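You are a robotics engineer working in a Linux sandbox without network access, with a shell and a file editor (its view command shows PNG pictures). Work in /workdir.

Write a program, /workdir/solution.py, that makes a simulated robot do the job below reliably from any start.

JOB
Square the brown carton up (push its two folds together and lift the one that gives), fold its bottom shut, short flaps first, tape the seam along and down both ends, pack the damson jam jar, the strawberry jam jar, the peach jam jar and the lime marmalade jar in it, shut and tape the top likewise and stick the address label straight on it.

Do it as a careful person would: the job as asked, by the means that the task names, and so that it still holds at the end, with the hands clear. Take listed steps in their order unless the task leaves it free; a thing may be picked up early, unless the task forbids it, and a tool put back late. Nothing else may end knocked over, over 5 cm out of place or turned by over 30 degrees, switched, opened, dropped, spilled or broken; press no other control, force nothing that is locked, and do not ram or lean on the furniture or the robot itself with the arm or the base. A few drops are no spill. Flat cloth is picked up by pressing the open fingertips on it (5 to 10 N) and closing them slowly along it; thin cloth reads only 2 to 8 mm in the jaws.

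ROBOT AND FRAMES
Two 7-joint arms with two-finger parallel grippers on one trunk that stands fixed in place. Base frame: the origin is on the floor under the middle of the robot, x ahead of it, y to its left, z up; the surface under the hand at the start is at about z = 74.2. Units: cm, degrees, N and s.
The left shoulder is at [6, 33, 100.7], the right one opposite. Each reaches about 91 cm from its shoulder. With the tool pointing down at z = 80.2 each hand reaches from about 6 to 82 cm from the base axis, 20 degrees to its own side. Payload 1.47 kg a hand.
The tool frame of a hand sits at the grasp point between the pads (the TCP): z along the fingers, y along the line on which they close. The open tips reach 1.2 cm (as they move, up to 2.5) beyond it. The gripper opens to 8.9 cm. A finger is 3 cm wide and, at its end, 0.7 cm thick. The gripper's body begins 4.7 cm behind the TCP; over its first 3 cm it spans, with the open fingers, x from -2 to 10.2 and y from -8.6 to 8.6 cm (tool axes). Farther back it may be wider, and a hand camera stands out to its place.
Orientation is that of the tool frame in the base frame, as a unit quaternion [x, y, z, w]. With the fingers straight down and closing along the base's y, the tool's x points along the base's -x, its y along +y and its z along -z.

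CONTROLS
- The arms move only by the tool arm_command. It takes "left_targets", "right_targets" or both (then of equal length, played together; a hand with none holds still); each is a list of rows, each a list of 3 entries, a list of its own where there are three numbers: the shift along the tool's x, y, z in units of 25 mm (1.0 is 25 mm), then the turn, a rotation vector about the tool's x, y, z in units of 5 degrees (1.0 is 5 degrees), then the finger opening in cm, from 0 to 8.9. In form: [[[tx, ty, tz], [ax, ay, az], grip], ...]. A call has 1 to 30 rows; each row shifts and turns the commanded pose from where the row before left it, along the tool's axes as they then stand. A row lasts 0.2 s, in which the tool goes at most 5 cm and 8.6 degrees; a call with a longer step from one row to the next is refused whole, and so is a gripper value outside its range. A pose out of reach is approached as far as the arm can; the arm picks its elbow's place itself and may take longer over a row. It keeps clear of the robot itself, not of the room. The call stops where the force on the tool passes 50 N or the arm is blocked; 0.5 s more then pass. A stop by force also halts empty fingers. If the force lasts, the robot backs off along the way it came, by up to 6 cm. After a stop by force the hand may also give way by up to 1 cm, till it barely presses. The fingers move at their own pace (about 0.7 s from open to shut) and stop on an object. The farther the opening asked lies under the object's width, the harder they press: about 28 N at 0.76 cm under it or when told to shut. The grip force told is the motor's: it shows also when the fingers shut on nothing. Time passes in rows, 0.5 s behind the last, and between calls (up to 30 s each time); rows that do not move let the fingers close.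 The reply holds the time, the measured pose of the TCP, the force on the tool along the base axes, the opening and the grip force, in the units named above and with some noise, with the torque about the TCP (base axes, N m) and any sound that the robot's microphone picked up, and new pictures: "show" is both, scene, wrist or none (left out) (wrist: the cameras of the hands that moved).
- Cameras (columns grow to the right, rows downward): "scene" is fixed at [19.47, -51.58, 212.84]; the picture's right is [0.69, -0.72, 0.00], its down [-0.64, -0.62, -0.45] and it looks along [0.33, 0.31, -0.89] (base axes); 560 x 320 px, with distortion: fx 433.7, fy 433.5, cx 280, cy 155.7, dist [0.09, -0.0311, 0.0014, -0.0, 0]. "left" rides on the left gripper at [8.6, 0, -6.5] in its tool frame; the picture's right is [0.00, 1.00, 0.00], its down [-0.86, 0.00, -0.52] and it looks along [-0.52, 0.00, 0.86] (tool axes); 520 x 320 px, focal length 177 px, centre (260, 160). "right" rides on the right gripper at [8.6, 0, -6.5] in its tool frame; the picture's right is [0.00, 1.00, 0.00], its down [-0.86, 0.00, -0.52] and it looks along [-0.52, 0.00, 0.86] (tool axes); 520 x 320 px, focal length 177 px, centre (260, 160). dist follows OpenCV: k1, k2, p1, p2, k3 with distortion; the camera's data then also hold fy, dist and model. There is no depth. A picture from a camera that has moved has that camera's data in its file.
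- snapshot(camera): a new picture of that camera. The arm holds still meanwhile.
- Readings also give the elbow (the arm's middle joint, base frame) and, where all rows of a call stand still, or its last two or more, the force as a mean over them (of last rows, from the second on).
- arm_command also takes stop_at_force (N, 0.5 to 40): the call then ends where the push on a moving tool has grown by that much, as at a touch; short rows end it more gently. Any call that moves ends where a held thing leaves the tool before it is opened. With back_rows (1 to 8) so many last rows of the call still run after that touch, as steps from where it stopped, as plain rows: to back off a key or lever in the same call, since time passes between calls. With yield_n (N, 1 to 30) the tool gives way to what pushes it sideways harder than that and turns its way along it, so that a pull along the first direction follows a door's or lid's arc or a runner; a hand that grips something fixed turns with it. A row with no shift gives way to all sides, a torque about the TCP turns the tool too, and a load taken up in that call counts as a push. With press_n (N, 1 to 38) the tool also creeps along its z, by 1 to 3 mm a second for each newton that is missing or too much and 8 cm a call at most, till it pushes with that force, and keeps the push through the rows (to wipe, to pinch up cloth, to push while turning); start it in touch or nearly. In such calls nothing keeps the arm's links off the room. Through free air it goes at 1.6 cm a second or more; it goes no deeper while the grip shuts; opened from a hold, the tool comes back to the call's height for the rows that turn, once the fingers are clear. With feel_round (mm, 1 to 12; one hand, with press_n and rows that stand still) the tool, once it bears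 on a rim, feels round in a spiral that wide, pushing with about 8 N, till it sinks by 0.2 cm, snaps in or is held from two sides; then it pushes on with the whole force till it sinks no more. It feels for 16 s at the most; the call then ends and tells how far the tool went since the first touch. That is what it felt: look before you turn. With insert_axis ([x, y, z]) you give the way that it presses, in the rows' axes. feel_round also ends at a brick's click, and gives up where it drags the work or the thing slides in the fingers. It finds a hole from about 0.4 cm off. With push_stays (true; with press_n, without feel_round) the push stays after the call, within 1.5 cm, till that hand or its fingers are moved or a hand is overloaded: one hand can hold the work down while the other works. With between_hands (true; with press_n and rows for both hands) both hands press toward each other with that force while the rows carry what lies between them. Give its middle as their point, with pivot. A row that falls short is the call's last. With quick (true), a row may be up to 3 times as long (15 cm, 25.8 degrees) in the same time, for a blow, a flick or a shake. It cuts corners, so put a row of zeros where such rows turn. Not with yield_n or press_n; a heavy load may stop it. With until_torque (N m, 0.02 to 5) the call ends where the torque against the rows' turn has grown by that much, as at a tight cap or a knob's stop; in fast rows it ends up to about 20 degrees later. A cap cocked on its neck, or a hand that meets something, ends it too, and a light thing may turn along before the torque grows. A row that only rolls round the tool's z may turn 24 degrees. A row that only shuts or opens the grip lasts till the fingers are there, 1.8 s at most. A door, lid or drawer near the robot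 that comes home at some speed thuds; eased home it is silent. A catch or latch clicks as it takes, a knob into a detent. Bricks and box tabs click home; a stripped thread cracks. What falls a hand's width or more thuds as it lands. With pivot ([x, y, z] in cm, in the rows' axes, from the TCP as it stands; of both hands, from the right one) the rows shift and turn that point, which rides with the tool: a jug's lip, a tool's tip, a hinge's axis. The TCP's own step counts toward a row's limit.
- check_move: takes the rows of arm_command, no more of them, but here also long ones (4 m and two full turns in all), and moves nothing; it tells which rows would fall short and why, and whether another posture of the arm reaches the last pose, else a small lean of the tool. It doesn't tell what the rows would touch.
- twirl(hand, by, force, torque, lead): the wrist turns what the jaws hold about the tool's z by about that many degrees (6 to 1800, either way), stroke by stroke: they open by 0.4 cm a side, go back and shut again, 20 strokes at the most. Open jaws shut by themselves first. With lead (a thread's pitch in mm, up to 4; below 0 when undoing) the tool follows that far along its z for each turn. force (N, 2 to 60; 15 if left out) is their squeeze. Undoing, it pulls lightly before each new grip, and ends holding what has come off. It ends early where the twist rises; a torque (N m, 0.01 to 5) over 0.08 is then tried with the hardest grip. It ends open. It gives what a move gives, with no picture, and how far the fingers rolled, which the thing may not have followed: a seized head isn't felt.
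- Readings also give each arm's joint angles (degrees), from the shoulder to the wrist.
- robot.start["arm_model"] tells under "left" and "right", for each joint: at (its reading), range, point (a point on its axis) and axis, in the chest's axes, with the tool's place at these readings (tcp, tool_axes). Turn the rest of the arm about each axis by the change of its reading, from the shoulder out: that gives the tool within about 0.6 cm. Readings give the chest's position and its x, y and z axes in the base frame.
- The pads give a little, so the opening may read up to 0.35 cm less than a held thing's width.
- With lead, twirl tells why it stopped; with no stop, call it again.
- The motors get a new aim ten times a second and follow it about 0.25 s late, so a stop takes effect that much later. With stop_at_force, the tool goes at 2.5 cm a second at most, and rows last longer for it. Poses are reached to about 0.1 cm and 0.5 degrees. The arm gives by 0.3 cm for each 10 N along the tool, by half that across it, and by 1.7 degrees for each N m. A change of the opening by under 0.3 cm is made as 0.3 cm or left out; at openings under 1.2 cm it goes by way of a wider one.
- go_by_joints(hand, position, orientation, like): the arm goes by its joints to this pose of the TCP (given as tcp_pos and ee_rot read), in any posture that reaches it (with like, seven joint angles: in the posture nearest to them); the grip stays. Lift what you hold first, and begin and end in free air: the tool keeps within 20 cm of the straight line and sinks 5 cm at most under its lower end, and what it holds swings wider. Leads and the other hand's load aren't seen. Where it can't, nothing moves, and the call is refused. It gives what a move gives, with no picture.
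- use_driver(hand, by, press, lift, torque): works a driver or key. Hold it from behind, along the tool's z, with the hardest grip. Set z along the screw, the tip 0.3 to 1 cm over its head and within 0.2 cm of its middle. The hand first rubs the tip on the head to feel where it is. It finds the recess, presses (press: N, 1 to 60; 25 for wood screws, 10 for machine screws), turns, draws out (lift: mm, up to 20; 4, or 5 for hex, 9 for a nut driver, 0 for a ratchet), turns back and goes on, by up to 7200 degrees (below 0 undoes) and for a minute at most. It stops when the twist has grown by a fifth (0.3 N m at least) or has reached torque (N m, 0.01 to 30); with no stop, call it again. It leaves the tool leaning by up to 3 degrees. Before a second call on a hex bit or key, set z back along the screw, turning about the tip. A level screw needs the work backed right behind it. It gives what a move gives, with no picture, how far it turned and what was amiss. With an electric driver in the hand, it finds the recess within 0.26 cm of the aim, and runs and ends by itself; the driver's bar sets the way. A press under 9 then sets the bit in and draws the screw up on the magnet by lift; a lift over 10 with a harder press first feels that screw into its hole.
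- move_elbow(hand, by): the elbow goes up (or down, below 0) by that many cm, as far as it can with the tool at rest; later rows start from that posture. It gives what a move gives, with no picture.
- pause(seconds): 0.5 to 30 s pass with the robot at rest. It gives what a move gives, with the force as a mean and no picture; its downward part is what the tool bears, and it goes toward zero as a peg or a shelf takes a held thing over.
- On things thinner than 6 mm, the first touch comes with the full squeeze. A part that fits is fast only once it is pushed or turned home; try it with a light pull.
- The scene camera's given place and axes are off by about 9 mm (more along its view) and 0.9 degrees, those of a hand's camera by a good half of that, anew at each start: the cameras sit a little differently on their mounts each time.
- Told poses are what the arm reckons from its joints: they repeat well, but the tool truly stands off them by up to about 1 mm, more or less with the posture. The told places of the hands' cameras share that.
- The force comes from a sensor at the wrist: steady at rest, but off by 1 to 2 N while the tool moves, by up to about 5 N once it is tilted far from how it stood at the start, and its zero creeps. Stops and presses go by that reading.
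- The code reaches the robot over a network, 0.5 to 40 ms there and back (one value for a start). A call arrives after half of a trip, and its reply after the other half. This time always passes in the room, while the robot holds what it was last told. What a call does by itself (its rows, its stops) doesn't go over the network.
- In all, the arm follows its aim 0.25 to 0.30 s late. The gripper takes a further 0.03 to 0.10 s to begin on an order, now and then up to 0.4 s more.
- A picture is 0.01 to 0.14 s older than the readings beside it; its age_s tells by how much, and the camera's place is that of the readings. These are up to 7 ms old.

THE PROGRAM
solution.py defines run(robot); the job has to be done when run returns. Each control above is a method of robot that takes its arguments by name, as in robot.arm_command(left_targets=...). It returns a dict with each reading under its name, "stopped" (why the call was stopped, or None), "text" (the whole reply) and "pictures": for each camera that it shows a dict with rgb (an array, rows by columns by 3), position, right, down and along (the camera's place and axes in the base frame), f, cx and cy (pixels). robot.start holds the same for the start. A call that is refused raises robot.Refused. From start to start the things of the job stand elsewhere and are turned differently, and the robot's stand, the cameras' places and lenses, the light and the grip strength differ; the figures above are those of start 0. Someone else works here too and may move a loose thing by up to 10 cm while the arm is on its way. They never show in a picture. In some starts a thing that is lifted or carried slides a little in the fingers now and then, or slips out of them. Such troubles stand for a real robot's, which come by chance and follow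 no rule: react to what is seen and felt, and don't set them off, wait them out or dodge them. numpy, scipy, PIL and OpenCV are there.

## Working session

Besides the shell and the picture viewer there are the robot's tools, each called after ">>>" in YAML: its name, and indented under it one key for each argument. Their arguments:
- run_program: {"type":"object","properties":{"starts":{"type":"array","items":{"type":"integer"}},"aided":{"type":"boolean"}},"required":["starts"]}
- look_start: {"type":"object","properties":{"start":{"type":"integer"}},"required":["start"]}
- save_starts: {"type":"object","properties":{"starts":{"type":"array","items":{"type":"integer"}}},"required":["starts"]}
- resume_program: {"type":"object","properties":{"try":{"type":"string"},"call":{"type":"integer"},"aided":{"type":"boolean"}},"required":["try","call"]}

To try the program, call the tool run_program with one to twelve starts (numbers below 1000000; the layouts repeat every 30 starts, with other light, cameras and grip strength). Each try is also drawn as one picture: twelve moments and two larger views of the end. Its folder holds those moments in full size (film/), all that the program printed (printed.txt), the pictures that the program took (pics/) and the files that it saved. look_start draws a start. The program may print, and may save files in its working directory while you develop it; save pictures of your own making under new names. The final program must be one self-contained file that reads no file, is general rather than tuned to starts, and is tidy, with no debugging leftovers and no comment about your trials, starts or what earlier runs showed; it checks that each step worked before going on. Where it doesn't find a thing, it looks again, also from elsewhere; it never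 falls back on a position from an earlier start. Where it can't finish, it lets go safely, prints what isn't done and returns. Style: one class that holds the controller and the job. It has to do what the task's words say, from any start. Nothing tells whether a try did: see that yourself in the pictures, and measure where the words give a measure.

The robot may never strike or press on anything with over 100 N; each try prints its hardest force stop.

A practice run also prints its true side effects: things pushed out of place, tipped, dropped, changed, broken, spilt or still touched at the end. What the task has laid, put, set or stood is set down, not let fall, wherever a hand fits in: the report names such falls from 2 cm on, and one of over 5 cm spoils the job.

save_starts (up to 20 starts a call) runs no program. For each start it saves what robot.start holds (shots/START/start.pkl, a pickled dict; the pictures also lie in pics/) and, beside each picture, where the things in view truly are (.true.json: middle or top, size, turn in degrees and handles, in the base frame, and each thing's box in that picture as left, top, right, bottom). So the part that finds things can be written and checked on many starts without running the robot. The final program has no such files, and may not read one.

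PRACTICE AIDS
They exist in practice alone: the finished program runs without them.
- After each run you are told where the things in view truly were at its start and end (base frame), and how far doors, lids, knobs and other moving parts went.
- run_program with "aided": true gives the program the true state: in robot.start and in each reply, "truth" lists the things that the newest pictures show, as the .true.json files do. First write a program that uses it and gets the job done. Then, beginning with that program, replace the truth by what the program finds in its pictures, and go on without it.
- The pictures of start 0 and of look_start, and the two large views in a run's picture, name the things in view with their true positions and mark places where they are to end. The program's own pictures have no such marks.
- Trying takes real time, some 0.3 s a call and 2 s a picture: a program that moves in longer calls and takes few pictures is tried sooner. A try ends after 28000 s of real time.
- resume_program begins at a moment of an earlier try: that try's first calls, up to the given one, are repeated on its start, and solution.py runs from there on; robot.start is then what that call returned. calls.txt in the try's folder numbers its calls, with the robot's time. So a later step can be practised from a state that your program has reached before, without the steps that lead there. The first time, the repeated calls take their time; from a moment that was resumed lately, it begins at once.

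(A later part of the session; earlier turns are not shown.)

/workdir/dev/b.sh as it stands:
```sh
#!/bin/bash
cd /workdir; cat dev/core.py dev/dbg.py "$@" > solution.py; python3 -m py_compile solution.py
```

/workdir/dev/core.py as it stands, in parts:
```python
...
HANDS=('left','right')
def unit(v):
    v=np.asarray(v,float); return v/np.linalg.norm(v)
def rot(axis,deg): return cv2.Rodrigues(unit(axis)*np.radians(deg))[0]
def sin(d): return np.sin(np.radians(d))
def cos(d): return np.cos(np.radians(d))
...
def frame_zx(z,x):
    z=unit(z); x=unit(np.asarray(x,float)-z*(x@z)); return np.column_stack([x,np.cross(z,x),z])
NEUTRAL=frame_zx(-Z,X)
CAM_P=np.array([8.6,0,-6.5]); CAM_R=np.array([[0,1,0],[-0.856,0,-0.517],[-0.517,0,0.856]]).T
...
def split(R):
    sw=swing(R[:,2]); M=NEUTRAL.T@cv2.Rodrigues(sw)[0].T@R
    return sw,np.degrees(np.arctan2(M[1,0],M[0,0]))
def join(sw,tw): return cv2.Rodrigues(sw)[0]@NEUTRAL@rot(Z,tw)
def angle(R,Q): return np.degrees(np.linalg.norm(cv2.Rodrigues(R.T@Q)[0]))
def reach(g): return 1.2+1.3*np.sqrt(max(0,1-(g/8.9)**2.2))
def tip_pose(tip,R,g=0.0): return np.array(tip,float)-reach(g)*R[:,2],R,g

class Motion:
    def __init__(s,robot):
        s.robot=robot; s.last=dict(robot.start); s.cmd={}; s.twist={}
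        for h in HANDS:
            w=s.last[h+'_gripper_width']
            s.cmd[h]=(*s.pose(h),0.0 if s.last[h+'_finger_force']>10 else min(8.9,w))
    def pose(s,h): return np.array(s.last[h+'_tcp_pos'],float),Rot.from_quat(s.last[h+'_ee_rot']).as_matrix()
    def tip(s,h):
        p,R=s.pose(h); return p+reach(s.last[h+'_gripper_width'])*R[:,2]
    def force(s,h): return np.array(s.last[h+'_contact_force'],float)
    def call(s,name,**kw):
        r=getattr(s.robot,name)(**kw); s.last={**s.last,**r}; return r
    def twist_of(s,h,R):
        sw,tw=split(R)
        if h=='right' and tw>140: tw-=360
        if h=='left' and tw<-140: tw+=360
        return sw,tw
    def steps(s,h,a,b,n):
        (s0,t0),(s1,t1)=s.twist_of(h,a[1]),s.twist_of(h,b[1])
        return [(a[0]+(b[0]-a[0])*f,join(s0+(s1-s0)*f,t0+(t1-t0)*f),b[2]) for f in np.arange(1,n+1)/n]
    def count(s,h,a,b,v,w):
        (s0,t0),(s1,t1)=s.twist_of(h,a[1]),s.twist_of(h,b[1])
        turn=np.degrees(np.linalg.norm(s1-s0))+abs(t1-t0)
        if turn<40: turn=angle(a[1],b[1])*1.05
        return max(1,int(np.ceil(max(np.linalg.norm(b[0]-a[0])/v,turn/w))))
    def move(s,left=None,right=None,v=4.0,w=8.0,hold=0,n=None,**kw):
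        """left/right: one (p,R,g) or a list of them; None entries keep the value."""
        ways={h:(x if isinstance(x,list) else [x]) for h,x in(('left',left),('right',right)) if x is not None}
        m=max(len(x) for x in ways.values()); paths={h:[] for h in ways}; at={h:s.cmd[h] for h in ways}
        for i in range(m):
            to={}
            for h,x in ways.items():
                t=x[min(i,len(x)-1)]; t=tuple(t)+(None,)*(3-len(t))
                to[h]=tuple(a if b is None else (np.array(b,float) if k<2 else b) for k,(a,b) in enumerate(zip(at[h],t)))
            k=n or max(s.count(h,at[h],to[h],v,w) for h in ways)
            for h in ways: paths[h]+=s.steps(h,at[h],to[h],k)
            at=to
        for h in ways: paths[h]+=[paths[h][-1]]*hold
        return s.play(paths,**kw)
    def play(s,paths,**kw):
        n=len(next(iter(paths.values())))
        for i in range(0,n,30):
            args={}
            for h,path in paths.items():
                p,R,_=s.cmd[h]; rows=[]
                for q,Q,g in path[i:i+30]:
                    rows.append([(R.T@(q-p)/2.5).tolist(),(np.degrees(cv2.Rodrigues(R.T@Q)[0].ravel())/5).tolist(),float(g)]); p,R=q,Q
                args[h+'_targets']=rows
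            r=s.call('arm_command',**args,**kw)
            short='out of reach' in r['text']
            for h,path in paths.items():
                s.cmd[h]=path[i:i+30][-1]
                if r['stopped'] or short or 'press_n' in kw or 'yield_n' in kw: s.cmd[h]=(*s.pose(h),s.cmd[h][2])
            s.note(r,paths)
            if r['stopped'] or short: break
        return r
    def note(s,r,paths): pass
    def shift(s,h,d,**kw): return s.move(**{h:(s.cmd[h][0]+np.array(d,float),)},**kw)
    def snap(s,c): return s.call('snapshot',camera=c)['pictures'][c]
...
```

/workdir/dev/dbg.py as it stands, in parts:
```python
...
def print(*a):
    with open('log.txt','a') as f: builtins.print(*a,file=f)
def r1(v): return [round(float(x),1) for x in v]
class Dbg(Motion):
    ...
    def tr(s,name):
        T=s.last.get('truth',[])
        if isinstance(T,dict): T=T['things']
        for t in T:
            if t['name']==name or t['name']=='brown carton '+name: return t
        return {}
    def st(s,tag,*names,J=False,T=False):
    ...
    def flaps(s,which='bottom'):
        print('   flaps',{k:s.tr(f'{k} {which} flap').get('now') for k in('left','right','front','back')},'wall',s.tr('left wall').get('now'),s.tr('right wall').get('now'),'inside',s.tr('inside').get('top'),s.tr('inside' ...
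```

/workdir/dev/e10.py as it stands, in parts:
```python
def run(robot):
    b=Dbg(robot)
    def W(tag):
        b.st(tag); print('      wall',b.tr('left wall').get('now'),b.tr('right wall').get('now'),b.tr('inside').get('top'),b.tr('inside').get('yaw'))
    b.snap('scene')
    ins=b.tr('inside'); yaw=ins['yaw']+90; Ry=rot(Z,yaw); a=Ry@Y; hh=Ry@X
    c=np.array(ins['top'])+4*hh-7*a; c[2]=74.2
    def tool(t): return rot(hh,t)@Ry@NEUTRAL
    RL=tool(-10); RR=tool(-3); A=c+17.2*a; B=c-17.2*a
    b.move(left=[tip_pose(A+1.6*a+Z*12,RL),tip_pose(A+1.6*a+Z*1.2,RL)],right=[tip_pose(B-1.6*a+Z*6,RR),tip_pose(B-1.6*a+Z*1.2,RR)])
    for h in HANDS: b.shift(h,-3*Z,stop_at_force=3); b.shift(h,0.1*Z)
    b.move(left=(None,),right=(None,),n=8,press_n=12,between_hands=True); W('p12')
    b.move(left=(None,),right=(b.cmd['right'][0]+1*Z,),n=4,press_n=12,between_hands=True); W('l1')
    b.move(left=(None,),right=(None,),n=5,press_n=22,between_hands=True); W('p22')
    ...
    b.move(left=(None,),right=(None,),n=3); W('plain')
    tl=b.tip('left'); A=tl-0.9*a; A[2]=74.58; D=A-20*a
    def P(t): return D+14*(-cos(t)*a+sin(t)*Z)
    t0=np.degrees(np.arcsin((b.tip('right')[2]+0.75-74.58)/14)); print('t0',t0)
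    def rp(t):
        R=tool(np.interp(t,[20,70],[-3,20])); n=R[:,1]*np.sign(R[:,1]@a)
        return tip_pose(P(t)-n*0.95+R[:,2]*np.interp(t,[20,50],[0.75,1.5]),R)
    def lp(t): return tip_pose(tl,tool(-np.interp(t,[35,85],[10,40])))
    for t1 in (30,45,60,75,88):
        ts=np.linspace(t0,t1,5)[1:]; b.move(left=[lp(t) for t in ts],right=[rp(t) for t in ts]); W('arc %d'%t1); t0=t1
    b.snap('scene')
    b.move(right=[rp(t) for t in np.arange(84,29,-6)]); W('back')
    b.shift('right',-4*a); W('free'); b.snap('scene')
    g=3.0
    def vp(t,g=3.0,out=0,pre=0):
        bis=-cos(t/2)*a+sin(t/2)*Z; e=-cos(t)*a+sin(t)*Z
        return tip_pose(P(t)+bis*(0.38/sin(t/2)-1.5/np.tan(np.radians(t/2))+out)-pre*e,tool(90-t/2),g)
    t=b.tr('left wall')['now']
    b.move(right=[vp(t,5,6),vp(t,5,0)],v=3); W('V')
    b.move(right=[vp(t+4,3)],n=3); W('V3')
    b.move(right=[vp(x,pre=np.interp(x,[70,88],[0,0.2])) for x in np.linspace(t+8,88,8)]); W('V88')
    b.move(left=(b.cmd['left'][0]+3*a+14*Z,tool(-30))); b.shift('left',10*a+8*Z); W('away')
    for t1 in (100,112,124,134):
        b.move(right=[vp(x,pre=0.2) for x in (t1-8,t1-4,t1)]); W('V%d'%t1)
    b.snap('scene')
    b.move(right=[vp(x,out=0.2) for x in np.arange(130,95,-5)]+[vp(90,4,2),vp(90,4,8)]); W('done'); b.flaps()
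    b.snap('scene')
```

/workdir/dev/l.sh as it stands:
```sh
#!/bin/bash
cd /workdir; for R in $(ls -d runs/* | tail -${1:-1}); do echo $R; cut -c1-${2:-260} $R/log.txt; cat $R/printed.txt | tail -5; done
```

>>> resume_program:
  try: "017_start0"
  call: 5
  aided: true

```text
start 0: the program ran to its end; ended at 57 s after 33 calls; force stops 0; side effects: none; picture: runs/019_start0/film.png
truly, at the start (base frame, cm): brown carton middle [60.0, -11.0, 74.4], turned -90.0 degrees; damson jam jar middle [53.1, 16.0, 77.1], turned -117.0 degrees; brown carton inside top [56.0, -11.0, 81.5], turned -90.0 degrees; strawberry jam jar middle [47.0, 5.7, 77.2], turned 133.0 degrees; peach jam jar middle [49.5, 25.4, 77.1], turned 138.0 degrees; lime marmalade jar middle [63.3, 19.9, 77.1], turned 174.0 degrees; address label middle [71.0, 13.0, 81.5], turned -90.0 degrees; brown carton left bottom flap middle [52.3, -8.0, 75.0], turned to 0.0 degrees (shut 90.0, open 0.0); brown carton front bottom flap middle [51.9, -11.0, 74.4], turned to 0.0 degrees (shut 90.0, open 0.0); brown carton back bottom flap middle [51.9, -25.0, 75.3], turned to 0.0 degrees (shut 90.0, open 0.0); brown carton left wall middle [60.0, -8.0, 75.0], turned to 2.0 degrees (shut 90.0, open 0.0); brown carton back wall middle [60.0, -25.0, 75.3], turned to 178.0 degrees (shut 90.0, open 0.0); brown carton left top flap middle [67.7, -8.0, 75.0], turned to 0.0 degrees (shut 90.0, open 0.0); brown carton front top flap middle [68.1, -11.0, 74.4], turned to 0.0 degrees (shut 90.0, open 0.0); brown carton back top flap middle [68.1, -25.0, 75.3], turned to 0.0 degrees (shut 90.0, open 0.0)
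truly, at the end (base frame, cm): brown carton middle [56.9, -4.8, 74.4], turned -89.0 degrees; damson jam jar middle [53.1, 16.1, 77.1], turned -116.0 degrees; brown carton inside top [52.9, -4.9, 81.5], turned -89.0 degrees; strawberry jam jar middle [46.7, 15.7, 77.1], turned 136.0 degrees; peach jam jar middle [49.5, 25.4, 77.1], turned 138.0 degrees; lime marmalade jar middle [63.3, 19.9, 77.1], turned 174.0 degrees; address label middle [71.0, 13.0, 81.5], turned -90.0 degrees; brown carton back wall middle [57.1, -18.5, 77.9], turned to 167.2 degrees (shut 90.0, open 0.0); brown carton right wall middle [57.1, -21.7, 75.9], turned to 12.8 degrees (shut 90.0, open 0.0); brown carton right top flap middle [64.9, -21.6, 75.9], turned to -0.1 degrees (shut 90.0, open 0.0); brown carton back top flap middle [65.2, -18.4, 77.9], turned to -0.0 degrees (shut 90.0, open 0.0); brown carton right bottom flap middle [49.4, -21.8, 75.9], turned to -0.1 degrees (shut 90.0, open 0.0); brown carton back bottom flap middle [48.9, -18.6, 77.9], turned to 0.0 degrees (shut 90.0, open 0.0); brown carton left wall middle [56.9, -1.6, 76.3], turned to 12.8 degrees (shut 90.0, open 0.0); brown carton left top flap middle [64.6, -1.5, 76.3], turned to -0.0 degrees (shut 90.0, open 0.0); brown carton left bottom flap middle [49.1, -1.7, 76.3], turned to 0.4 degrees (shut 90.0, open 0.0)
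truly, parts that move: brown carton left bottom flap turns from 90 (shut) to 0 (open) degrees: 0 at the start, 0 to 0.9 on the way, 0.4 at the end; brown carton front bottom flap turns from 90 (shut) to 0 (open) degrees: 0 at the start, -0.1 to 0.1 on the way, -0.1 at the end; brown carton back bottom flap turns from 90 (shut) to 0 (open) degrees: 0 at the start, 0 to 0 on the way, 0 at the end; brown carton left wall turns from 90 (shut) to 0 (open) degrees: 2 at the start, 2 to 92.6 on the way, 12.8 at the end; brown carton back wall turns from 90 (shut) to 0 (open) degrees: 178 at the start, 87.5 to 178 on the way, 167.2 at the end; brown carton left top flap turns from 90 (shut) to 0 (open) degrees: 0 at the start, 0 to 0 on the way, -0 at the end; brown carton front top flap turns from 90 (shut) to 0 (open) degrees: 0 at the start, 0 to 0.1 on the way, 0.1 at the end; brown carton back top flap turns from 90 (shut) to 0 (open) degrees: 0 at the start, 0 to 0 on the way, -0 at the end
```

```bash
cd /workdir && dev/l.sh 1 250 | paste - - | sed 's/ w0.0//g; s/\t */ /'
```

```text
runs/019_start0 7 p12 L [57.1,-2.7,74.3] F [-0.5,12.5,3.2] R [56.8,-38.4,74.3] F [0.5,-13.8,-0.2]
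      wall 2.0 None [53.1, -13.0, 81.5] -91.0 8 l1 L [57.2,-2.7,74.3] F [-1.7,13.1,3.6] R [56.8,-38.4,75.3] F [0.0,-12.5,-0.2]
      wall 2.0 None [53.1, -12.8, 81.8] -91.0 9 p22 L [57.4,-2.8,74.3] F [-2.5,21.6,6.8] R [56.7,-38.4,75.4] F [-0.2,-21.5,0.9]
      wall 2.1 None [53.2, -12.8, 81.9] -91.0 10 l4 L [57.4,-3.0,74.4] F [-0.1,20.2,5.7] R [56.8,-38.0,78.4] F [-0.2,-17.0,3.6]
      wall 19.3 None [53.3, -13.3, 81.5] -91.0 11 p7 L [57.2,-3.0,74.4] F [1.3,7.3,3.5] R [56.8,-38.1,78.4] F [0.3,-7.0,0.8]
      wall 19.1 None [53.1, -13.4, 81.5] -91.0 12 plain L [57.2,-3.0,74.4] F [1.2,7.1,3.6] R [56.8,-38.1,78.4] F [0.2,-7.0,0.7]
      wall 19.1 None [53.1, -13.4, 81.5] -91.0 t0 18.89722090345034
13 arc 30 L [57.2,-3.0,74.3] F [0.0,7.0,2.4] R [57.3,-37.0,80.6] F [0.3,-6.7,1.5] wall 29.7 None [53.2, -13.6, 81.5] -90.0
14 arc 45 L [57.2,-3.0,74.2] F [0.6,7.6,0.4] R [57.3,-34.7,83.3] F [-0.8,-9.1,4.9] wall 44.3 None [53.2, -13.6, 81.5] -90.0
15 arc 60 L [57.1,-2.9,74.3] F [-0.4,8.3,1.8] R [57.4,-31.5,85.6] F [0.3,-7.4,7.6] wall 60.9 None [53.2, -13.7, 81.6] -90.0
16 arc 75 L [57.1,-3.0,74.3] F [-0.7,6.8,3.3] R [57.4,-27.8,87.0] F [-0.9,-5.0,9.5] wall 77.7 None [53.2, -13.9, 81.7] -90.0
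17 arc 88 L [57.1,-3.1,74.4] F [0.2,5.4,2.6] R [57.4,-24.5,87.4] F [0.5,-2.1,8.3] wall 92.6 None [53.2, -14.1, 81.8] -90.0
19 back L [57.0,-3.4,74.5] F [-0.5,3.5,4.8] R [57.4,-37.0,80.8] F [0.7,-6.1,3.8] wall 30.8 30.8 [53.1, -13.7, 81.5] -90.0
20 free L [56.9,-3.6,74.4] F [-0.1,0.3,1.1] R [57.3,-40.4,80.5] F [-0.1,0.0,0.1] wall 30.2 30.2 [53.1, -14.0, 81.6] -90.0
22 V L [56.8,-3.6,74.4] F [-1.0,0.7,4.1] R [57.2,-31.6,80.5] F [0.8,-0.6,0.9] w5.0 wall 30.2 None [53.1, -14.1, 81.5] -90.0
23 V3 L [56.8,-3.6,74.4] F [-1.3,1.2,4.6] R [57.2,-31.5,81.3] F [0.8,-0.5,0.3] w3.0 wall 27.5 None [53.1, -13.7, 82.0] -90.0
24 V88 L [57.3,-2.6,74.4] F [-1.7,13.4,6.5] R [57.7,-24.7,88.6] F [1.6,-15.0,11.3] w5.2 wall 54.5 None [53.5, -11.4, 83.4] -89.0
26 away L [57.0,9.9,95.9] F [0.1,-0.3,0.5] R [57.2,-23.2,87.7] F [0.2,-0.7,0.3] w3.0 wall 26.3 None [53.0, -5.5, 84.1] -90.0
27 V100 L [57.0,9.9,95.9] F [-0.2,-0.1,0.2] R [57.2,-20.5,87.6] F [0.2,-1.5,1.1] w3.2 wall 21.0 None [52.9, -2.1, 84.3] -89.0
28 V112 L [57.0,9.9,95.9] F [-0.2,-0.1,0.2] R [57.2,-17.9,87.0] F [-0.3,-1.5,1.3] w3.2 wall 7.2 None [52.8, 2.3, 84.8] -89.0
29 V124 L [57.0,9.9,95.9] F [-0.2,0.0,0.3] R [57.3,-15.7,86.1] F [0.1,-3.0,5.2] w3.5 wall 2.0 None [52.8, 5.3, 84.9] -89.0
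30 V134 L [57.0,9.9,95.9] F [-0.2,0.0,0.3] R [57.4,-13.8,85.4] F [-2.1,-6.3,12.4] w3.8 wall 2.0 None [52.9, 7.1, 84.7] -89.0
32 done L [57.0,9.9,95.9] F [-0.2,-0.1,0.3] R [57.2,-28.5,93.5] F [0.4,-0.4,0.5] w4.0 wall 12.8 None [52.9, -4.9, 81.5] -89.0
   flaps {'left': 0.4, 'right': None, 'front': None, 'back': 0.0} wall 12.8 None inside [52.9, -4.9, 81.5] -89.0 
```

```bash
cd /workdir && python3 - <<'EOF'
s=open('dev/e10.py').read()
s=s[:s.index("    b.snap('scene')\n    b.move(right=[rp(t) for t in np.arange(84")]
s=s.replace("np.interp(t,[20,70],[-3,20])","np.interp(t,[20,60,85,135],[-3,10,5,-30])").replace("[0.75,1.5]","[0.75,1.4]").replace("(30,45,60,75,88)","(45,70,86)")
s+='''    b.move(left=(b.cmd['left'][0]+3*a+14*Z,tool(-30))); b.shift('left',10*a+8*Z); W('away')
    for t1 in (98,110,122,134):
        b.move(right=[rp(x) for x in (t1-8,t1-4,t1)]); W('arc %d'%t1)
    b.snap('scene')
    def off(t,d):
        p,R,g=rp(t); return p+d*(-cos(t)*a+sin(t)*Z),R,g
    for t1 in (122,110,98,86,74):
        b.move(right=[off(x,0.6) for x in (t1+8,t1+4,t1)]); W('back %d'%t1)
    b.shift('right',-3*a+5*Z); W('done'); b.call('pause',seconds=10); b.snap('scene'); W('later'); b.flaps()
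'''
open('dev/e10.py','w').write(s)
EOF
dev/b.sh dev/e10.py
```

```text
(no output)
```

>>> resume_program:
  try: "017_start0"
  call: 5
  aided: true

```text
start 0: the program ran to its end; ended at 58 s after 30 calls; force stops 0; side effects: none; picture: runs/020_start0/film.png
truly, at the start (base frame, cm): brown carton middle [60.0, -11.0, 74.4], turned -90.0 degrees; damson jam jar middle [53.1, 16.0, 77.1], turned -117.0 degrees; brown carton inside top [56.0, -11.0, 81.5], turned -90.0 degrees; strawberry jam jar middle [47.0, 5.7, 77.2], turned 133.0 degrees; peach jam jar middle [49.5, 25.4, 77.1], turned 138.0 degrees; lime marmalade jar middle [63.3, 19.9, 77.1], turned 174.0 degrees; address label middle [71.0, 13.0, 81.5], turned -90.0 degrees; brown carton left bottom flap middle [52.3, -8.0, 75.0], turned to 0.0 degrees (shut 90.0, open 0.0); brown carton front bottom flap middle [51.9, -11.0, 74.4], turned to 0.0 degrees (shut 90.0, open 0.0); brown carton back bottom flap middle [51.9, -25.0, 75.3], turned to 0.0 degrees (shut 90.0, open 0.0); brown carton left wall middle [60.0, -8.0, 75.0], turned to 2.0 degrees (shut 90.0, open 0.0); brown carton back wall middle [60.0, -25.0, 75.3], turned to 178.0 degrees (shut 90.0, open 0.0); brown carton left top flap middle [67.7, -8.0, 75.0], turned to 0.0 degrees (shut 90.0, open 0.0); brown carton front top flap middle [68.1, -11.0, 74.4], turned to 0.0 degrees (shut 90.0, open 0.0); brown carton back top flap middle [68.1, -25.0, 75.3], turned to 0.0 degrees (shut 90.0, open 0.0)
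truly, at the end (base frame, cm): brown carton middle [57.0, -13.0, 74.4], turned -90.0 degrees; damson jam jar middle [53.1, 16.0, 77.1], turned -117.0 degrees; brown carton inside top [53.0, -13.0, 81.5], turned -90.0 degrees; strawberry jam jar middle [47.0, 5.7, 77.2], turned 133.0 degrees; peach jam jar middle [49.5, 25.4, 77.1], turned 138.0 degrees; lime marmalade jar middle [63.3, 19.9, 77.1], turned 174.0 degrees; address label middle [71.0, 13.0, 81.5], turned -90.0 degrees; brown carton right wall middle [57.0, -24.8, 81.3], turned to 76.7 degrees (shut 90.0, open 0.0); brown carton back wall middle [57.0, -16.2, 88.4], turned to 103.3 degrees (shut 90.0, open 0.0); brown carton right top flap middle [64.7, -24.7, 81.3], turned to -0.0 degrees (shut 90.0, open 0.0); brown carton right bottom flap middle [49.2, -24.8, 81.3], turned to -0.0 degrees (shut 90.0, open 0.0); brown carton back top flap middle [65.1, -16.2, 88.4], turned to 0.0 degrees (shut 90.0, open 0.0); brown carton back bottom flap middle [48.8, -16.2, 88.4], turned to 0.0 degrees (shut 90.0, open 0.0); brown carton left wall middle [56.9, -4.4, 81.4], turned to 76.7 degrees (shut 90.0, open 0.0); brown carton left top flap middle [64.7, -4.4, 81.4], turned to 0.0 degrees (shut 90.0, open 0.0); brown carton left bottom flap middle [49.2, -4.4, 81.4], turned to 0.0 degrees (shut 90.0, open 0.0)
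truly, parts that move: brown carton left bottom flap turns from 90 (shut) to 0 (open) degrees: 0 at the start, 0 to 0 on the way, 0 at the end; brown carton front bottom flap turns from 90 (shut) to 0 (open) degrees: 0 at the start, 0 to 0.1 on the way, 0.1 at the end; brown carton back bottom flap turns from 90 (shut) to 0 (open) degrees: 0 at the start, 0 to 0 on the way, 0 at the end; brown carton left wall turns from 90 (shut) to 0 (open) degrees: 2 at the start, 2 to 135 on the way, 76.7 at the end; brown carton back wall turns from 90 (shut) to 0 (open) degrees: 178 at the start, 45 to 178 on the way, 103.3 at the end; brown carton left top flap turns from 90 (shut) to 0 (open) degrees: 0 at the start, 0 to 0 on the way, 0 at the end; brown carton front top flap turns from 90 (shut) to 0 (open) degrees: 0 at the start, 0 to 0.1 on the way, 0.1 at the end; brown carton back top flap turns from 90 (shut) to 0 (open) degrees: 0 at the start, 0 to 0 on the way, 0 at the end
```

```bash
cd /workdir && dev/l.sh 1 250 | tail -n +2 | sed 's/ w0.0//g' | awk '/^ +wall/{printf "%s\n",$0;next}{printf "%s",$0}' | sed 's/  */ /g' | tail -n +6
```

```text
12 plain L [57.2,-3.0,74.3] F [1.2,7.0,2.5] R [56.8,-38.1,78.3] F [-0.4,-7.4,1.4] wall 18.9 None [53.0, -13.4, 81.5] -91.0
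t0 18.8107505026046113 arc 45 L [57.2,-3.0,74.3] F [1.0,6.8,0.7] R [57.3,-34.8,83.4] F [-0.8,-8.2,4.7] wall 44.2 None [53.2, -13.6, 81.5] -90.0
14 arc 70 L [57.2,-3.1,74.3] F [0.5,7.2,2.8] R [57.4,-29.3,86.8] F [-0.3,-5.2,8.2] wall 72.2 None [53.2, -13.9, 81.7] -90.0
15 arc 86 L [57.1,-3.2,74.4] F [0.7,4.9,2.5] R [57.3,-25.4,87.6] F [0.1,-2.5,6.5] wall 90.2 None [53.2, -14.1, 81.8] -90.0
17 away L [57.0,9.9,95.9] F [-0.1,-0.1,0.4] R [57.3,-25.4,87.6] F [0.2,-2.0,6.3] wall 89.3 None [53.1, -14.0, 81.5] -89.0
18 arc 98 L [57.0,9.9,95.9] F [-0.3,0.0,0.5] R [57.3,-22.6,87.5] F [1.0,-0.9,4.1] wall 101.5 None [53.1, -14.0, 81.5] -89.0
19 arc 110 L [57.0,9.9,95.9] F [-0.2,-0.1,0.4] R [57.2,-19.9,86.9] F [0.8,-0.3,2.8] wall 113.9 None [53.1, -14.0, 81.5] -89.0
20 arc 122 L [57.0,9.9,95.9] F [-0.4,-0.1,0.5] R [57.1,-17.5,85.7] F [0.2,0.7,2.8] wall 125.7 None [53.0, -14.0, 81.5] -90.0
21 arc 134 L [57.0,9.8,95.9] F [-0.3,-0.1,0.3] R [57.2,-15.4,84.5] F [-1.3,-3.0,10.5] wall 135.0 None [53.1, -13.7, 81.5] -90.0
23 back 122 L [57.0,9.8,95.9] F [-0.2,0.1,0.3] R [57.1,-17.2,86.0] F [0.6,0.3,1.4] wall 123.1 123.1 [53.0, -13.2, 81.5] -90.0
24 back 110 L [57.0,9.9,95.9] F [-0.3,-0.1,0.3] R [57.1,-19.7,87.2] F [0.2,0.0,1.3] wall 110.4 110.4 [53.0, -13.1, 81.5] -90.0
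25 back 98 L [57.0,9.8,95.9] F [-0.3,0.1,0.4] R [57.2,-22.6,87.7] F [0.1,-0.6,0.1] wall 97.6 97.6 [53.0, -13.0, 81.5] -90.0
26 back 86 L [57.0,9.8,95.9] F [-0.2,0.1,0.4] R [57.1,-25.4,87.6] F [0.1,-0.6,0.0] wall 85.3 85.3 [53.0, -13.0, 81.5] -90.0
27 back 74 L [57.0,9.8,95.9] F [-0.1,0.2,0.4] R [57.2,-28.3,87.1] F [-0.3,0.0,-0.2] wall 76.8 76.8 [53.0, -13.0, 81.5] -90.0
28 done L [57.0,9.8,95.9] F [-0.1,0.1,0.3] R [57.2,-31.3,92.0] F [0.1,-0.2,-0.3] wall 76.7 76.7 [53.0, -13.0, 81.5] -90.0
30 later L [57.0,9.8,95.9] F [-0.2,0.1,0.3] R [57.2,-31.4,92.0] F [-0.2,-0.4,0.2] wall 76.7 None [53.0, -13.0, 81.5] -90.0
 flaps {'left': 0.0, 'right': None, 'front': None, 'back': 0.0} wall 76.7 None inside [53.0, -13.0, 81.5] -90.0
```

```bash
cd /workdir
cat > dev/e11.py <<'EOF'
def run(robot):
    b=Dbg(robot); a=Y; hh=X
    def W(tag): print(tag,b.last['clock'],r1(b.tip('right')),b.last['right_contact_force'],'wall',b.tr('back wall').get('now'),b.tr('inside').get('top'))
    def tool(t): return rot(hh,t)@NEUTRAL
    D=np.array([57.2,-23.9,74.58])
    def P(t): return D+14*(-cos(t)*a+sin(t)*Z)
    def rp(t,d=0):
        R=tool(np.interp(t,[20,60,85,135],[-3,10,5,-30])); n=R[:,1]*np.sign(R[:,1]@a)
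        return tip_pose(P(t)-n*0.95+R[:,2]*1.4+d*(-cos(t)*a+sin(t)*Z),R)
    b.snap('scene')
    for dwell in (5,0.5,0.5,20):
        b.move(right=rp(131)); b.call('pause',seconds=dwell); W('held')
        b.move(right=[rp(x,0.8) for x in np.arange(127,70,-5)]); W('back')
        D[1]=b.tr('inside')['top'][1]-10
        b.move(right=[rp(x,0.1) for x in np.arange(72,131,4)])
EOF
dev/b.sh dev/e11.py
```

```text
(no output)
```

>>> resume_program:
  try: "020_start0"
  call: 26
  aided: true

```text
start 0: the program ran to its end; ended at 98 s after 17 calls; force stops 1, the hardest at 57 N; side effects: jam carton right is still touched; picture: runs/021_start0/film.png
truly, at the start (base frame, cm): brown carton middle [60.0, -11.0, 74.4], turned -90.0 degrees; damson jam jar middle [53.1, 16.0, 77.1], turned -117.0 degrees; brown carton inside top [56.0, -11.0, 81.5], turned -90.0 degrees; strawberry jam jar middle [47.0, 5.7, 77.2], turned 133.0 degrees; peach jam jar middle [49.5, 25.4, 77.1], turned 138.0 degrees; lime marmalade jar middle [63.3, 19.9, 77.1], turned 174.0 degrees; address label middle [71.0, 13.0, 81.5], turned -90.0 degrees; brown carton left bottom flap middle [52.3, -8.0, 75.0], turned to 0.0 degrees (shut 90.0, open 0.0); brown carton front bottom flap middle [51.9, -11.0, 74.4], turned to 0.0 degrees (shut 90.0, open 0.0); brown carton back bottom flap middle [51.9, -25.0, 75.3], turned to 0.0 degrees (shut 90.0, open 0.0); brown carton left wall middle [60.0, -8.0, 75.0], turned to 2.0 degrees (shut 90.0, open 0.0); brown carton back wall middle [60.0, -25.0, 75.3], turned to 178.0 degrees (shut 90.0, open 0.0); brown carton left top flap middle [67.7, -8.0, 75.0], turned to 0.0 degrees (shut 90.0, open 0.0); brown carton front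 top flap middle [68.1, -11.0, 74.4], turned to 0.0 degrees (shut 90.0, open 0.0); brown carton back top flap middle [68.1, -25.0, 75.3], turned to 0.0 degrees (shut 90.0, open 0.0)
truly, at the end (base frame, cm): brown carton middle [55.5, -5.5, 75.1], turned -95.0 degrees; damson jam jar middle [53.1, 16.0, 77.1], turned -117.0 degrees; brown carton inside top [51.4, -5.6, 82.2], turned -95.0 degrees; strawberry jam jar middle [47.0, 11.5, 77.1], turned 142.0 degrees; peach jam jar middle [49.5, 25.4, 77.1], turned 138.0 degrees; lime marmalade jar middle [63.3, 19.9, 77.1], turned 174.0 degrees; address label middle [71.0, 13.0, 81.5], turned -90.0 degrees; brown carton right wall middle [55.0, -11.0, 80.0], turned to 135.0 degrees (shut 90.0, open 0.0); brown carton right top flap middle [62.7, -11.7, 80.1], turned to -0.0 degrees (shut 90.0, open 0.0); brown carton back wall middle [56.2, 3.7, 86.0], turned to 45.0 degrees (shut 90.0, open 0.0); brown carton back top flap middle [64.3, 3.0, 86.2], turned to -1.8 degrees (shut 90.0, open 0.0); brown carton right bottom flap middle [47.2, -10.3, 79.9], turned to -0.0 degrees (shut 90.0, open 0.0); brown carton front top flap middle [63.6, -6.2, 75.2], turned to 0.5 degrees (shut 90.0, open 0.0); brown carton back bottom flap middle [48.1, 4.4, 85.9], turned to -0.7 degrees (shut 90.0, open 0.0); brown carton front bottom flap middle [47.4, -4.8, 75.0], turned to 0.8 degrees (shut 90.0, open 0.0); brown carton left wall middle [56.7, 9.2, 81.0], turned to 135.0 degrees (shut 90.0, open 0.0)
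truly, parts that move: brown carton left bottom flap turns from 90 (shut) to 0 (open) degrees: 0 at the start, 0 to 1.5 on the way, 1.4 at the end; brown carton front bottom flap turns from 90 (shut) to 0 (open) degrees: 0 at the start, 0 to 0.8 on the way, 0.8 at the end; brown carton back bottom flap turns from 90 (shut) to 0 (open) degrees: 0 at the start, -0.7 to 0 on the way, -0.7 at the end; brown carton left wall turns from 90 (shut) to 0 (open) degrees: 2 at the start, 2 to 135 on the way, 135 at the end; brown carton back wall turns from 90 (shut) to 0 (open) degrees: 178 at the start, 45 to 178 on the way, 45 at the end; brown carton left top flap turns from 90 (shut) to 0 (open) degrees: 0 at the start, 0 to 1.3 on the way, 1.3 at the end; brown carton front top flap turns from 90 (shut) to 0 (open) degrees: 0 at the start, 0 to 0.5 on the way, 0.5 at the end; brown carton back top flap turns from 90 (shut) to 0 (open) degrees: 0 at the start, -8.9 to 0 on the way, -1.8 at the end
```

```bash
cd /workdir && dev/l.sh 1 250
```

```text
runs/021_start0
held 47.1 [57.2, -15.6, 84.4] [-0.9, 3.1, 11.5] wall 45.0 [53.2, -13.9, 81.5]
back 50.1 [57.2, -29.2, 86.9] [0.9, -1.8, 6.0] wall 106.3 [53.0, -14.0, 81.5]
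  !! 5 stopped in row 15 (right hand): the force on the tool passed its limit at 57 N (the readings are from after the stop); the commanded pose is now the m [] [[51.6, 24.3, -32.8, 100.8, -4.3, 64.0, 22.0]]
held 55.4 [57.5, -15.9, 85.2] [-2.0, 2.7, 13.9] wall 76.0 [53.1, -6.0, 81.5]
back 58.4 [57.2, -29.5, 87.3] [-0.1, -0.5, 0.6] wall 89.7 [53.1, -6.0, 81.5]
held 64.1 [57.4, -8.9, 85.0] [-3.2, -7.8, 11.4] wall 45.0 [53.5, -7.0, 82.1]
back 67.0 [57.3, -21.5, 87.3] [-0.2, -0.5, 0.3] wall 88.5 [53.3, -5.6, 81.5]
held 91.8 [57.5, -8.2, 84.8] [-2.1, -5.2, 8.4] wall 45.0 [52.8, -6.1, 81.9]
back 94.8 [57.2, -21.0, 87.2] [-0.1, -0.4, 0.2] wall 87.7 [52.3, -5.5, 81.5]
```

```bash
cd /workdir && python3 - <<'EOF'
s=open('dev/e11.py').read()
s=s[:s.index("    for dwell in")]
s+='''    b.move(right=rp(130.5,0.1)); W('held'); b.call('pause',seconds=8); W('held')
    for t in (122,110,98,86,74):
        b.move(right=[rp(x,0.9) for x in (t+6,t+3,t)]); W('back')
    b.shift('right',-3*a+2*Z); b.shift('right',-3*a+10*Z);W('free'); b.snap('scene'); b.flaps(); b.call('pause',seconds=20); b.snap('scene'); b.flaps()
'''
open('dev/e11.py','w').write(s)
EOF
dev/b.sh dev/e11.py
```

```text
(no output)
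```

>>> resume_program:
  try: "020_start0"
  call: 26
  aided: true

```text
start 0: the program ran to its end; ended at 79 s after 13 calls; force stops 0; side effects: none; picture: runs/022_start0/film.png
truly, at the start (base frame, cm): brown carton middle [60.0, -11.0, 74.4], turned -90.0 degrees; damson jam jar middle [53.1, 16.0, 77.1], turned -117.0 degrees; brown carton inside top [56.0, -11.0, 81.5], turned -90.0 degrees; strawberry jam jar middle [47.0, 5.7, 77.2], turned 133.0 degrees; peach jam jar middle [49.5, 25.4, 77.1], turned 138.0 degrees; lime marmalade jar middle [63.3, 19.9, 77.1], turned 174.0 degrees; address label middle [71.0, 13.0, 81.5], turned -90.0 degrees; brown carton left bottom flap middle [52.3, -8.0, 75.0], turned to 0.0 degrees (shut 90.0, open 0.0); brown carton front bottom flap middle [51.9, -11.0, 74.4], turned to 0.0 degrees (shut 90.0, open 0.0); brown carton back bottom flap middle [51.9, -25.0, 75.3], turned to 0.0 degrees (shut 90.0, open 0.0); brown carton left wall middle [60.0, -8.0, 75.0], turned to 2.0 degrees (shut 90.0, open 0.0); brown carton back wall middle [60.0, -25.0, 75.3], turned to 178.0 degrees (shut 90.0, open 0.0); brown carton left top flap middle [67.7, -8.0, 75.0], turned to 0.0 degrees (shut 90.0, open 0.0); brown carton front top flap middle [68.1, -11.0, 74.4], turned to 0.0 degrees (shut 90.0, open 0.0); brown carton back top flap middle [68.1, -25.0, 75.3], turned to 0.0 degrees (shut 90.0, open 0.0)
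truly, at the end (base frame, cm): brown carton middle [56.9, -14.0, 74.4], turned -90.0 degrees; damson jam jar middle [53.1, 16.0, 77.1], turned -117.0 degrees; strawberry jam jar middle [47.0, 5.7, 77.2], turned 133.0 degrees; peach jam jar middle [49.5, 25.4, 77.1], turned 138.0 degrees; lime marmalade jar middle [63.3, 19.9, 77.1], turned 174.0 degrees; address label middle [71.0, 13.0, 81.5], turned -90.0 degrees; brown carton back wall middle [57.0, -17.6, 88.3], turned to 105.0 degrees (shut 90.0, open 0.0); brown carton right wall middle [57.0, -26.0, 81.3], turned to 75.0 degrees (shut 90.0, open 0.0); brown carton back top flap middle [65.1, -17.6, 88.3], turned to 0.0 degrees (shut 90.0, open 0.0); brown carton right top flap middle [64.7, -25.9, 81.3], turned to -0.0 degrees (shut 90.0, open 0.0); brown carton back bottom flap middle [48.8, -17.6, 88.3], turned to 0.0 degrees (shut 90.0, open 0.0); brown carton right bottom flap middle [49.2, -26.0, 81.3], turned to -0.0 degrees (shut 90.0, open 0.0); brown carton left wall middle [56.9, -5.6, 81.4], turned to 75.0 degrees (shut 90.0, open 0.0); brown carton left top flap middle [64.7, -5.6, 81.4], turned to 0.0 degrees (shut 90.0, open 0.0); brown carton left bottom flap middle [49.2, -5.6, 81.4], turned to 0.0 degrees (shut 90.0, open 0.0); label feeder middle [73.6, 13.0, 77.7], turned -90.0 degrees
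truly, parts that move: brown carton left bottom flap turns from 90 (shut) to 0 (open) degrees: 0 at the start, 0 to 0 on the way, 0 at the end; brown carton front bottom flap turns from 90 (shut) to 0 (open) degrees: 0 at the start, 0 to 0.1 on the way, 0.1 at the end; brown carton back bottom flap turns from 90 (shut) to 0 (open) degrees: 0 at the start, 0 to 0 on the way, 0 at the end; brown carton left wall turns from 90 (shut) to 0 (open) degrees: 2 at the start, 2 to 135 on the way, 75 at the end; brown carton back wall turns from 90 (shut) to 0 (open) degrees: 178 at the start, 45 to 178 on the way, 105 at the end; brown carton left top flap turns from 90 (shut) to 0 (open) degrees: 0 at the start, 0 to 0 on the way, 0 at the end; brown carton front top flap turns from 90 (shut) to 0 (open) degrees: 0 at the start, 0 to 0.1 on the way, 0.1 at the end; brown carton back top flap turns from 90 (shut) to 0 (open) degrees: 0 at the start, 0 to 0 on the way, 0 at the end
```

```bash
cd /workdir && dev/l.sh 1 250
```

```text
runs/022_start0
held 41.6 [57.2, -15.8, 84.4] [0.0, 2.0, 7.8] wall 45.0 [53.1, -14.0, 81.5]
held 50.2 [57.2, -15.8, 84.4] [0.4, 1.8, 7.8] wall 45.0 [53.1, -14.1, 81.5]
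back 51.3 [57.1, -17.2, 85.7] [-0.4, -0.5, 1.1] wall 54.2 [53.0, -13.8, 81.5]
back 52.5 [57.1, -19.9, 86.9] [0.2, 0.2, 1.8] wall 66.5 [53.0, -13.9, 81.5]
back 53.6 [57.1, -22.7, 87.6] [-0.5, 0.1, 3.0] wall 78.8 [53.0, -14.0, 81.5]
back 54.8 [57.2, -25.7, 87.6] [-0.2, -0.6, 3.2] wall 91.6 [53.0, -14.0, 81.5]
back 55.9 [57.2, -28.7, 87.1] [-1.7, -1.6, 5.7] wall 104.4 [53.0, -14.0, 81.6]
free 58.0 [57.2, -34.7, 98.8] [-0.2, -0.4, -0.1] wall 105.0 [53.0, -14.0, 81.5]
   flaps {'left': 0.0, 'right': -0.0, 'front': None, 'back': 0.0} wall 75.0 75.0 inside None None
   flaps {'left': 0.0, 'right': -0.0, 'front': None, 'back': 0.0} wall 75.0 75.0 inside None None
```

```bash
cd /workdir && python3 - <<'EOF'
s=open('dev/e11.py').read()
s=s[:s.index("    for t in (122")]
s+='''    b.move(right=[rp(x,d) for x,d in((126,0.6),(122,1),(118,1.4),(114,1.8),(110,2.4),(106,3.2))]); W('back')
    b.shift('right',-3*a+10*Z);W('free'); b.snap('scene'); b.flaps(); b.call('pause',seconds=20); b.snap('scene'); b.flaps()
    b.move(left=(np.array([45,0,110.]),NEUTRAL),right=(np.array([47,-14,104.]),rot(Y,-20)@NEUTRAL)); b.snap('right'); b.snap('left')
'''
open('dev/e11.py','w').write(s)
EOF
dev/b.sh dev/e11.py
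```

```text
(no output)
```

>>> resume_program:
  try: "020_start0"
  call: 26
  aided: true

```text
start 0: the program ran to its end; ended at 75 s after 11 calls; force stops 0; side effects: none; picture: runs/023_start0/film.png
truly, at the start (base frame, cm): brown carton middle [60.0, -11.0, 74.4], turned -90.0 degrees; damson jam jar middle [53.1, 16.0, 77.1], turned -117.0 degrees; brown carton inside top [56.0, -11.0, 81.5], turned -90.0 degrees; strawberry jam jar middle [47.0, 5.7, 77.2], turned 133.0 degrees; peach jam jar middle [49.5, 25.4, 77.1], turned 138.0 degrees; lime marmalade jar middle [63.3, 19.9, 77.1], turned 174.0 degrees; address label middle [71.0, 13.0, 81.5], turned -90.0 degrees; brown carton left bottom flap middle [52.3, -8.0, 75.0], turned to 0.0 degrees (shut 90.0, open 0.0); brown carton front bottom flap middle [51.9, -11.0, 74.4], turned to 0.0 degrees (shut 90.0, open 0.0); brown carton back bottom flap middle [51.9, -25.0, 75.3], turned to 0.0 degrees (shut 90.0, open 0.0); brown carton left wall middle [60.0, -8.0, 75.0], turned to 2.0 degrees (shut 90.0, open 0.0); brown carton back wall middle [60.0, -25.0, 75.3], turned to 178.0 degrees (shut 90.0, open 0.0); brown carton left top flap middle [67.7, -8.0, 75.0], turned to 0.0 degrees (shut 90.0, open 0.0); brown carton front top flap middle [68.1, -11.0, 74.4], turned to 0.0 degrees (shut 90.0, open 0.0); brown carton back top flap middle [68.1, -25.0, 75.3], turned to 0.0 degrees (shut 90.0, open 0.0)
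truly, at the end (base frame, cm): damson jam jar middle [53.1, 16.0, 77.1], turned -117.0 degrees; strawberry jam jar middle [47.0, 5.7, 77.2], turned 133.0 degrees; peach jam jar middle [49.5, 25.4, 77.1], turned 138.0 degrees; lime marmalade jar middle [63.3, 19.9, 77.1], turned 174.0 degrees; address label middle [71.0, 13.0, 81.5], turned -90.0 degrees; brown carton back bottom flap middle [48.8, -12.2, 88.7], turned to 0.0 degrees (shut 90.0, open 0.0); brown carton back wall middle [56.9, -12.2, 88.7], turned to 88.4 degrees (shut 90.0, open 0.0); brown carton back top flap middle [65.1, -12.2, 88.7], turned to 0.0 degrees (shut 90.0, open 0.0); brown carton right bottom flap middle [49.2, -22.6, 81.6], turned to -0.0 degrees (shut 90.0, open 0.0); brown carton left bottom flap middle [49.2, -2.2, 81.6], turned to 0.0 degrees (shut 90.0, open 0.0); brown carton right wall middle [57.0, -22.6, 81.6], turned to 91.6 degrees (shut 90.0, open 0.0); brown carton left wall middle [56.9, -2.2, 81.6], turned to 91.6 degrees (shut 90.0, open 0.0); brown carton front bottom flap middle [48.8, -12.6, 74.4], turned to 0.1 degrees (shut 90.0, open 0.0); brown carton right top flap middle [64.7, -22.6, 81.6], turned to -0.0 degrees (shut 90.0, open 0.0); brown carton left top flap middle [64.7, -2.2, 81.6], turned to 0.0 degrees (shut 90.0, open 0.0)
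truly, parts that move: brown carton left bottom flap turns from 90 (shut) to 0 (open) degrees: 0 at the start, 0 to 0 on the way, 0 at the end; brown carton front bottom flap turns from 90 (shut) to 0 (open) degrees: 0 at the start, 0 to 0.1 on the way, 0.1 at the end; brown carton back bottom flap turns from 90 (shut) to 0 (open) degrees: 0 at the start, 0 to 0 on the way, 0 at the end; brown carton left wall turns from 90 (shut) to 0 (open) degrees: 2 at the start, 2 to 135 on the way, 91.6 at the end; brown carton back wall turns from 90 (shut) to 0 (open) degrees: 178 at the start, 45 to 178 on the way, 88.4 at the end; brown carton left top flap turns from 90 (shut) to 0 (open) degrees: 0 at the start, 0 to 0 on the way, 0 at the end; brown carton front top flap turns from 90 (shut) to 0 (open) degrees: 0 at the start, 0 to 0.1 on the way, 0.1 at the end; brown carton back top flap turns from 90 (shut) to 0 (open) degrees: 0 at the start, 0 to 0 on the way, 0 at the end
```

```bash
cd /workdir && dev/l.sh 1 250; tail -12 runs/023_start0/calls.txt | tr '\n' ';'
```

```text
runs/023_start0
held 41.6 [57.2, -15.8, 84.4] [-0.2, 1.7, 7.9] wall 45.0 [53.1, -14.1, 81.5]
held 50.1 [57.2, -15.8, 84.4] [0.3, 1.9, 7.8] wall 45.0 [53.1, -14.1, 81.5]
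back 51.9 [57.1, -20.1, 89.3] [-0.3, -0.3, 0.2] wall 87.0 [53.0, -12.6, 81.5]
free 53.1 [57.2, -23.2, 99.3] [0.1, -0.1, 0.1] wall 88.4 [53.0, -12.6, 81.5]
   flaps {'left': 0.0, 'right': -0.0, 'front': None, 'back': 0.0} wall 91.6 91.6 inside None None
   flaps {'left': 0.0, 'right': -0.0, 'front': None, 'back': 0.0} wall 91.6 91.6 inside None None
26 40.9 s arm_command;27 40.9 s snapshot;28 41.6 s arm_command;29 50.1 s pause;30 51.9 s arm_command;31 53.1 s arm_command;32 53.1 s snapshot;33 73.6 s pause;34 73.6 s snapshot;35 75.4 s arm_command;36 75.4 s snapshot;37 75.4 s snapshot;
```

```bash
cd /workdir
python3 - <<'EOF'
s=open('dev/core.py').read()
i=s.index('class Motion')
s=s[:i]+'''class Motion:
    def __init__(s,robot):
        s.robot=robot; s.last=dict(robot.start)
        s.grip={h:0.0 if s.last[h+'_finger_force']>10 else min(8.9,s.last[h+'_gripper_width']) for h in HANDS}
    def pose(s,h): return np.array(s.last[h+'_tcp_pos'],float),Rot.from_quat(s.last[h+'_ee_rot']).as_matrix()
    def tip(s,h):
        p,R=s.pose(h); return p+reach(s.last[h+'_gripper_width'])*R[:,2]
    def force(s,h): return np.array(s.last[h+'_contact_force'],float)
    def call(s,name,**kw):
        r=getattr(s.robot,name)(**kw); s.last={**s.last,**r}; return r
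    def twist_of(s,h,R):
        sw,tw=split(R)
        if h=='right' and tw>140: tw-=360
        if h=='left' and tw<-140: tw+=360
        return sw,tw
    def steps(s,h,a,b,n):
        (s0,t0),(s1,t1)=s.twist_of(h,a[1]),s.twist_of(h,b[1])
        return [(a[0]+(b[0]-a[0])*f,join(s0+(s1-s0)*f,t0+(t1-t0)*f),b[2]) for f in np.arange(1,n+1)/n]
    def count(s,h,a,b,v,w):
        (s0,t0),(s1,t1)=s.twist_of(h,a[1]),s.twist_of(h,b[1])
        turn=np.degrees(np.linalg.norm(s1-s0))+abs(t1-t0)
        if turn<40: turn=angle(a[1],b[1])*1.05
        return max(1,int(np.ceil(max(np.linalg.norm(b[0]-a[0])/v,turn/w))))
    def move(s,left=None,right=None,v=4.0,w=8.0,hold=0,n=None,**kw):
        """left/right: one (p,R,g) or a list of them; None entries keep the value."""
        ways={h:(x if isinstance(x,list) else [x]) for h,x in(('left',left),('right',right)) if x is not None}
        m=max(len(x) for x in ways.values()); at={h:(*s.pose(h),s.grip[h]) for h in ways}; paths={h:[at[h]] for h in ways}
        for i in range(m):
            to={}
            for h,x in ways.items():
                t=x[min(i,len(x)-1)]; t=tuple(t)+(None,)*(3-len(t))
                to[h]=tuple(a if b is None else (np.array(b,float) if k<2 else b) for k,(a,b) in enumerate(zip(at[h],t)))
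            k=max(n or 1,*(s.count(h,at[h],to[h],v,w) for h in ways))
            for h in ways: paths[h]+=s.steps(h,at[h],to[h],k)
            at=to
        rows={h:[[(R.T@(q-p)/2.5).tolist(),(np.degrees(cv2.Rodrigues(R.T@Q)[0].ravel())/5).tolist(),float(g)] for (p,R,_),(q,Q,g) in zip(x,x[1:]+x[-1:]*hold)] for h,x in paths.items()}
        for i in range(0,len(next(iter(rows.values()))),30):
            r=s.call('arm_command',**{h+'_targets':x[i:i+30] for h,x in rows.items()},**kw)
            for h,x in rows.items(): s.grip[h]=x[i:i+30][-1][2]
            s.note(r,rows)
            if r['stopped'] or 'out of reach' in r['text']: break
        return r
    def note(s,r,paths): pass
    def shift(s,h,d,g=None,**kw): return s.move(**{h:(s.pose(h)[0]+np.array(d,float),None,g)},**kw)
    def snap(s,c): return s.call('snapshot',camera=c)['pictures'][c]
    def eye_pose(s,eye,at,down):
        al=unit(np.array(at,float)-eye); d=unit(np.asarray(down,float)-al*(down@al))
        u,_,vt=np.linalg.svd(np.column_stack([np.cross(d,al),d,al])@CAM_R.T); R=u@vt
        return np.array(eye,float)-R@CAM_P,R
'''
open('dev/core.py','w').write(s)
d=open('dev/dbg.py').read()
d+='''    def box(s,tag=''):
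        s.snap('scene'); T=[t for t in s.last['truth'] if 'carton' in t['name'] and 'leaflet' not in t['name']]
        nm=lambda t:''.join(w[:2] if w in('back','bottom') else w[0] for w in t['name'].split()[2:] if w!='flap')
        print('   box',tag,' '.join(f"{nm(t)}={t['now']}" for t in T if 'now' in t),'|',*[f"{nm(t) or 'front'}{t['centre']}".replace(' ','') for t in T if t['name'].endswith(('wall','carton'))],'in',s.tr('inside').get('top'),s.tr('inside').get('yaw'))
'''
open('dev/dbg.py','w').write(d)
EOF
cat > dev/e12.py <<'EOF'
SIDE={'left':1,'right':-1}
def clamp_pose(h,c,ax,al,half,g=4.0):
    r=cos(al)*Z+sin(al)*np.cross(ax,Z); R=frame_zx(-SIDE[h]*ax*cos(36)-r*sin(36),r)
    return tip_pose(c+SIDE[h]*ax*half-1.5*R[:,0],R,g)
def turn(b,c0,ax0,half,c1,ax1,zs):
    P=lambda c,ax,al,d:{h:clamp_pose(h,c,ax,al,half+d) for h in HANDS}
    b.move(**P(c0+12*Z,ax0,-68,3)); b.move(**P(c0,ax0,-68,2.5),v=3); b.st('pre',J=True)
    b.move(**P(c0,ax0,-68,0.3),v=0.6)
    b.move(left=(None,),right=(None,),n=8,press_n=10,between_hands=True); b.st('clamp'); b.box()
    pts=[b.tip(h)+1.5*b.pose(h)[1][:,0] for h in HANDS]; half=(pts[0]-pts[1])@ax0/2; c0=(pts[0]+pts[1])/2; print('half',half,c0)
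    way=[]
    for f in np.linspace(0,1,13):
        c=c0+(c1-c0)*f; c[2]=zs; way.append(P(c,unit(ax0+(ax1-ax0)*f),-68+90*f,0))
    b.move(**{h:[w[h] for w in way] for h in HANDS},v=2,press_n=10,between_hands=True); b.st('turned',J=True); b.box()
    b.move(**{h:(b.pose(h)[0]+(c1[2]+0.8-zs)*Z,) for h in HANDS},v=2,press_n=10,between_hands=True); b.st('low')
    b.move(**{h:(b.pose(h)[0]-0.85*Z,) for h in HANDS},v=0.3); b.st('down'); b.box()
    b.move(**{h:(b.pose(h)[0]+SIDE[h]*3.5*ax1,) for h in HANDS},v=0.6); b.st('rel')
    b.move(**{h:(b.pose(h)[0]+10*Z-4*X,) for h in HANDS}); b.box()
def run(robot):
    b=Dbg(robot)
    turn(b,np.array([56.9,-12.5,84]),rot(Z,0)@Y,10.4,np.array([58.4,-14,85.75]),Y,90)
    b.snap('left'); b.snap('right')
EOF
dev/b.sh dev/e12.py
```

```text
(no output)
```

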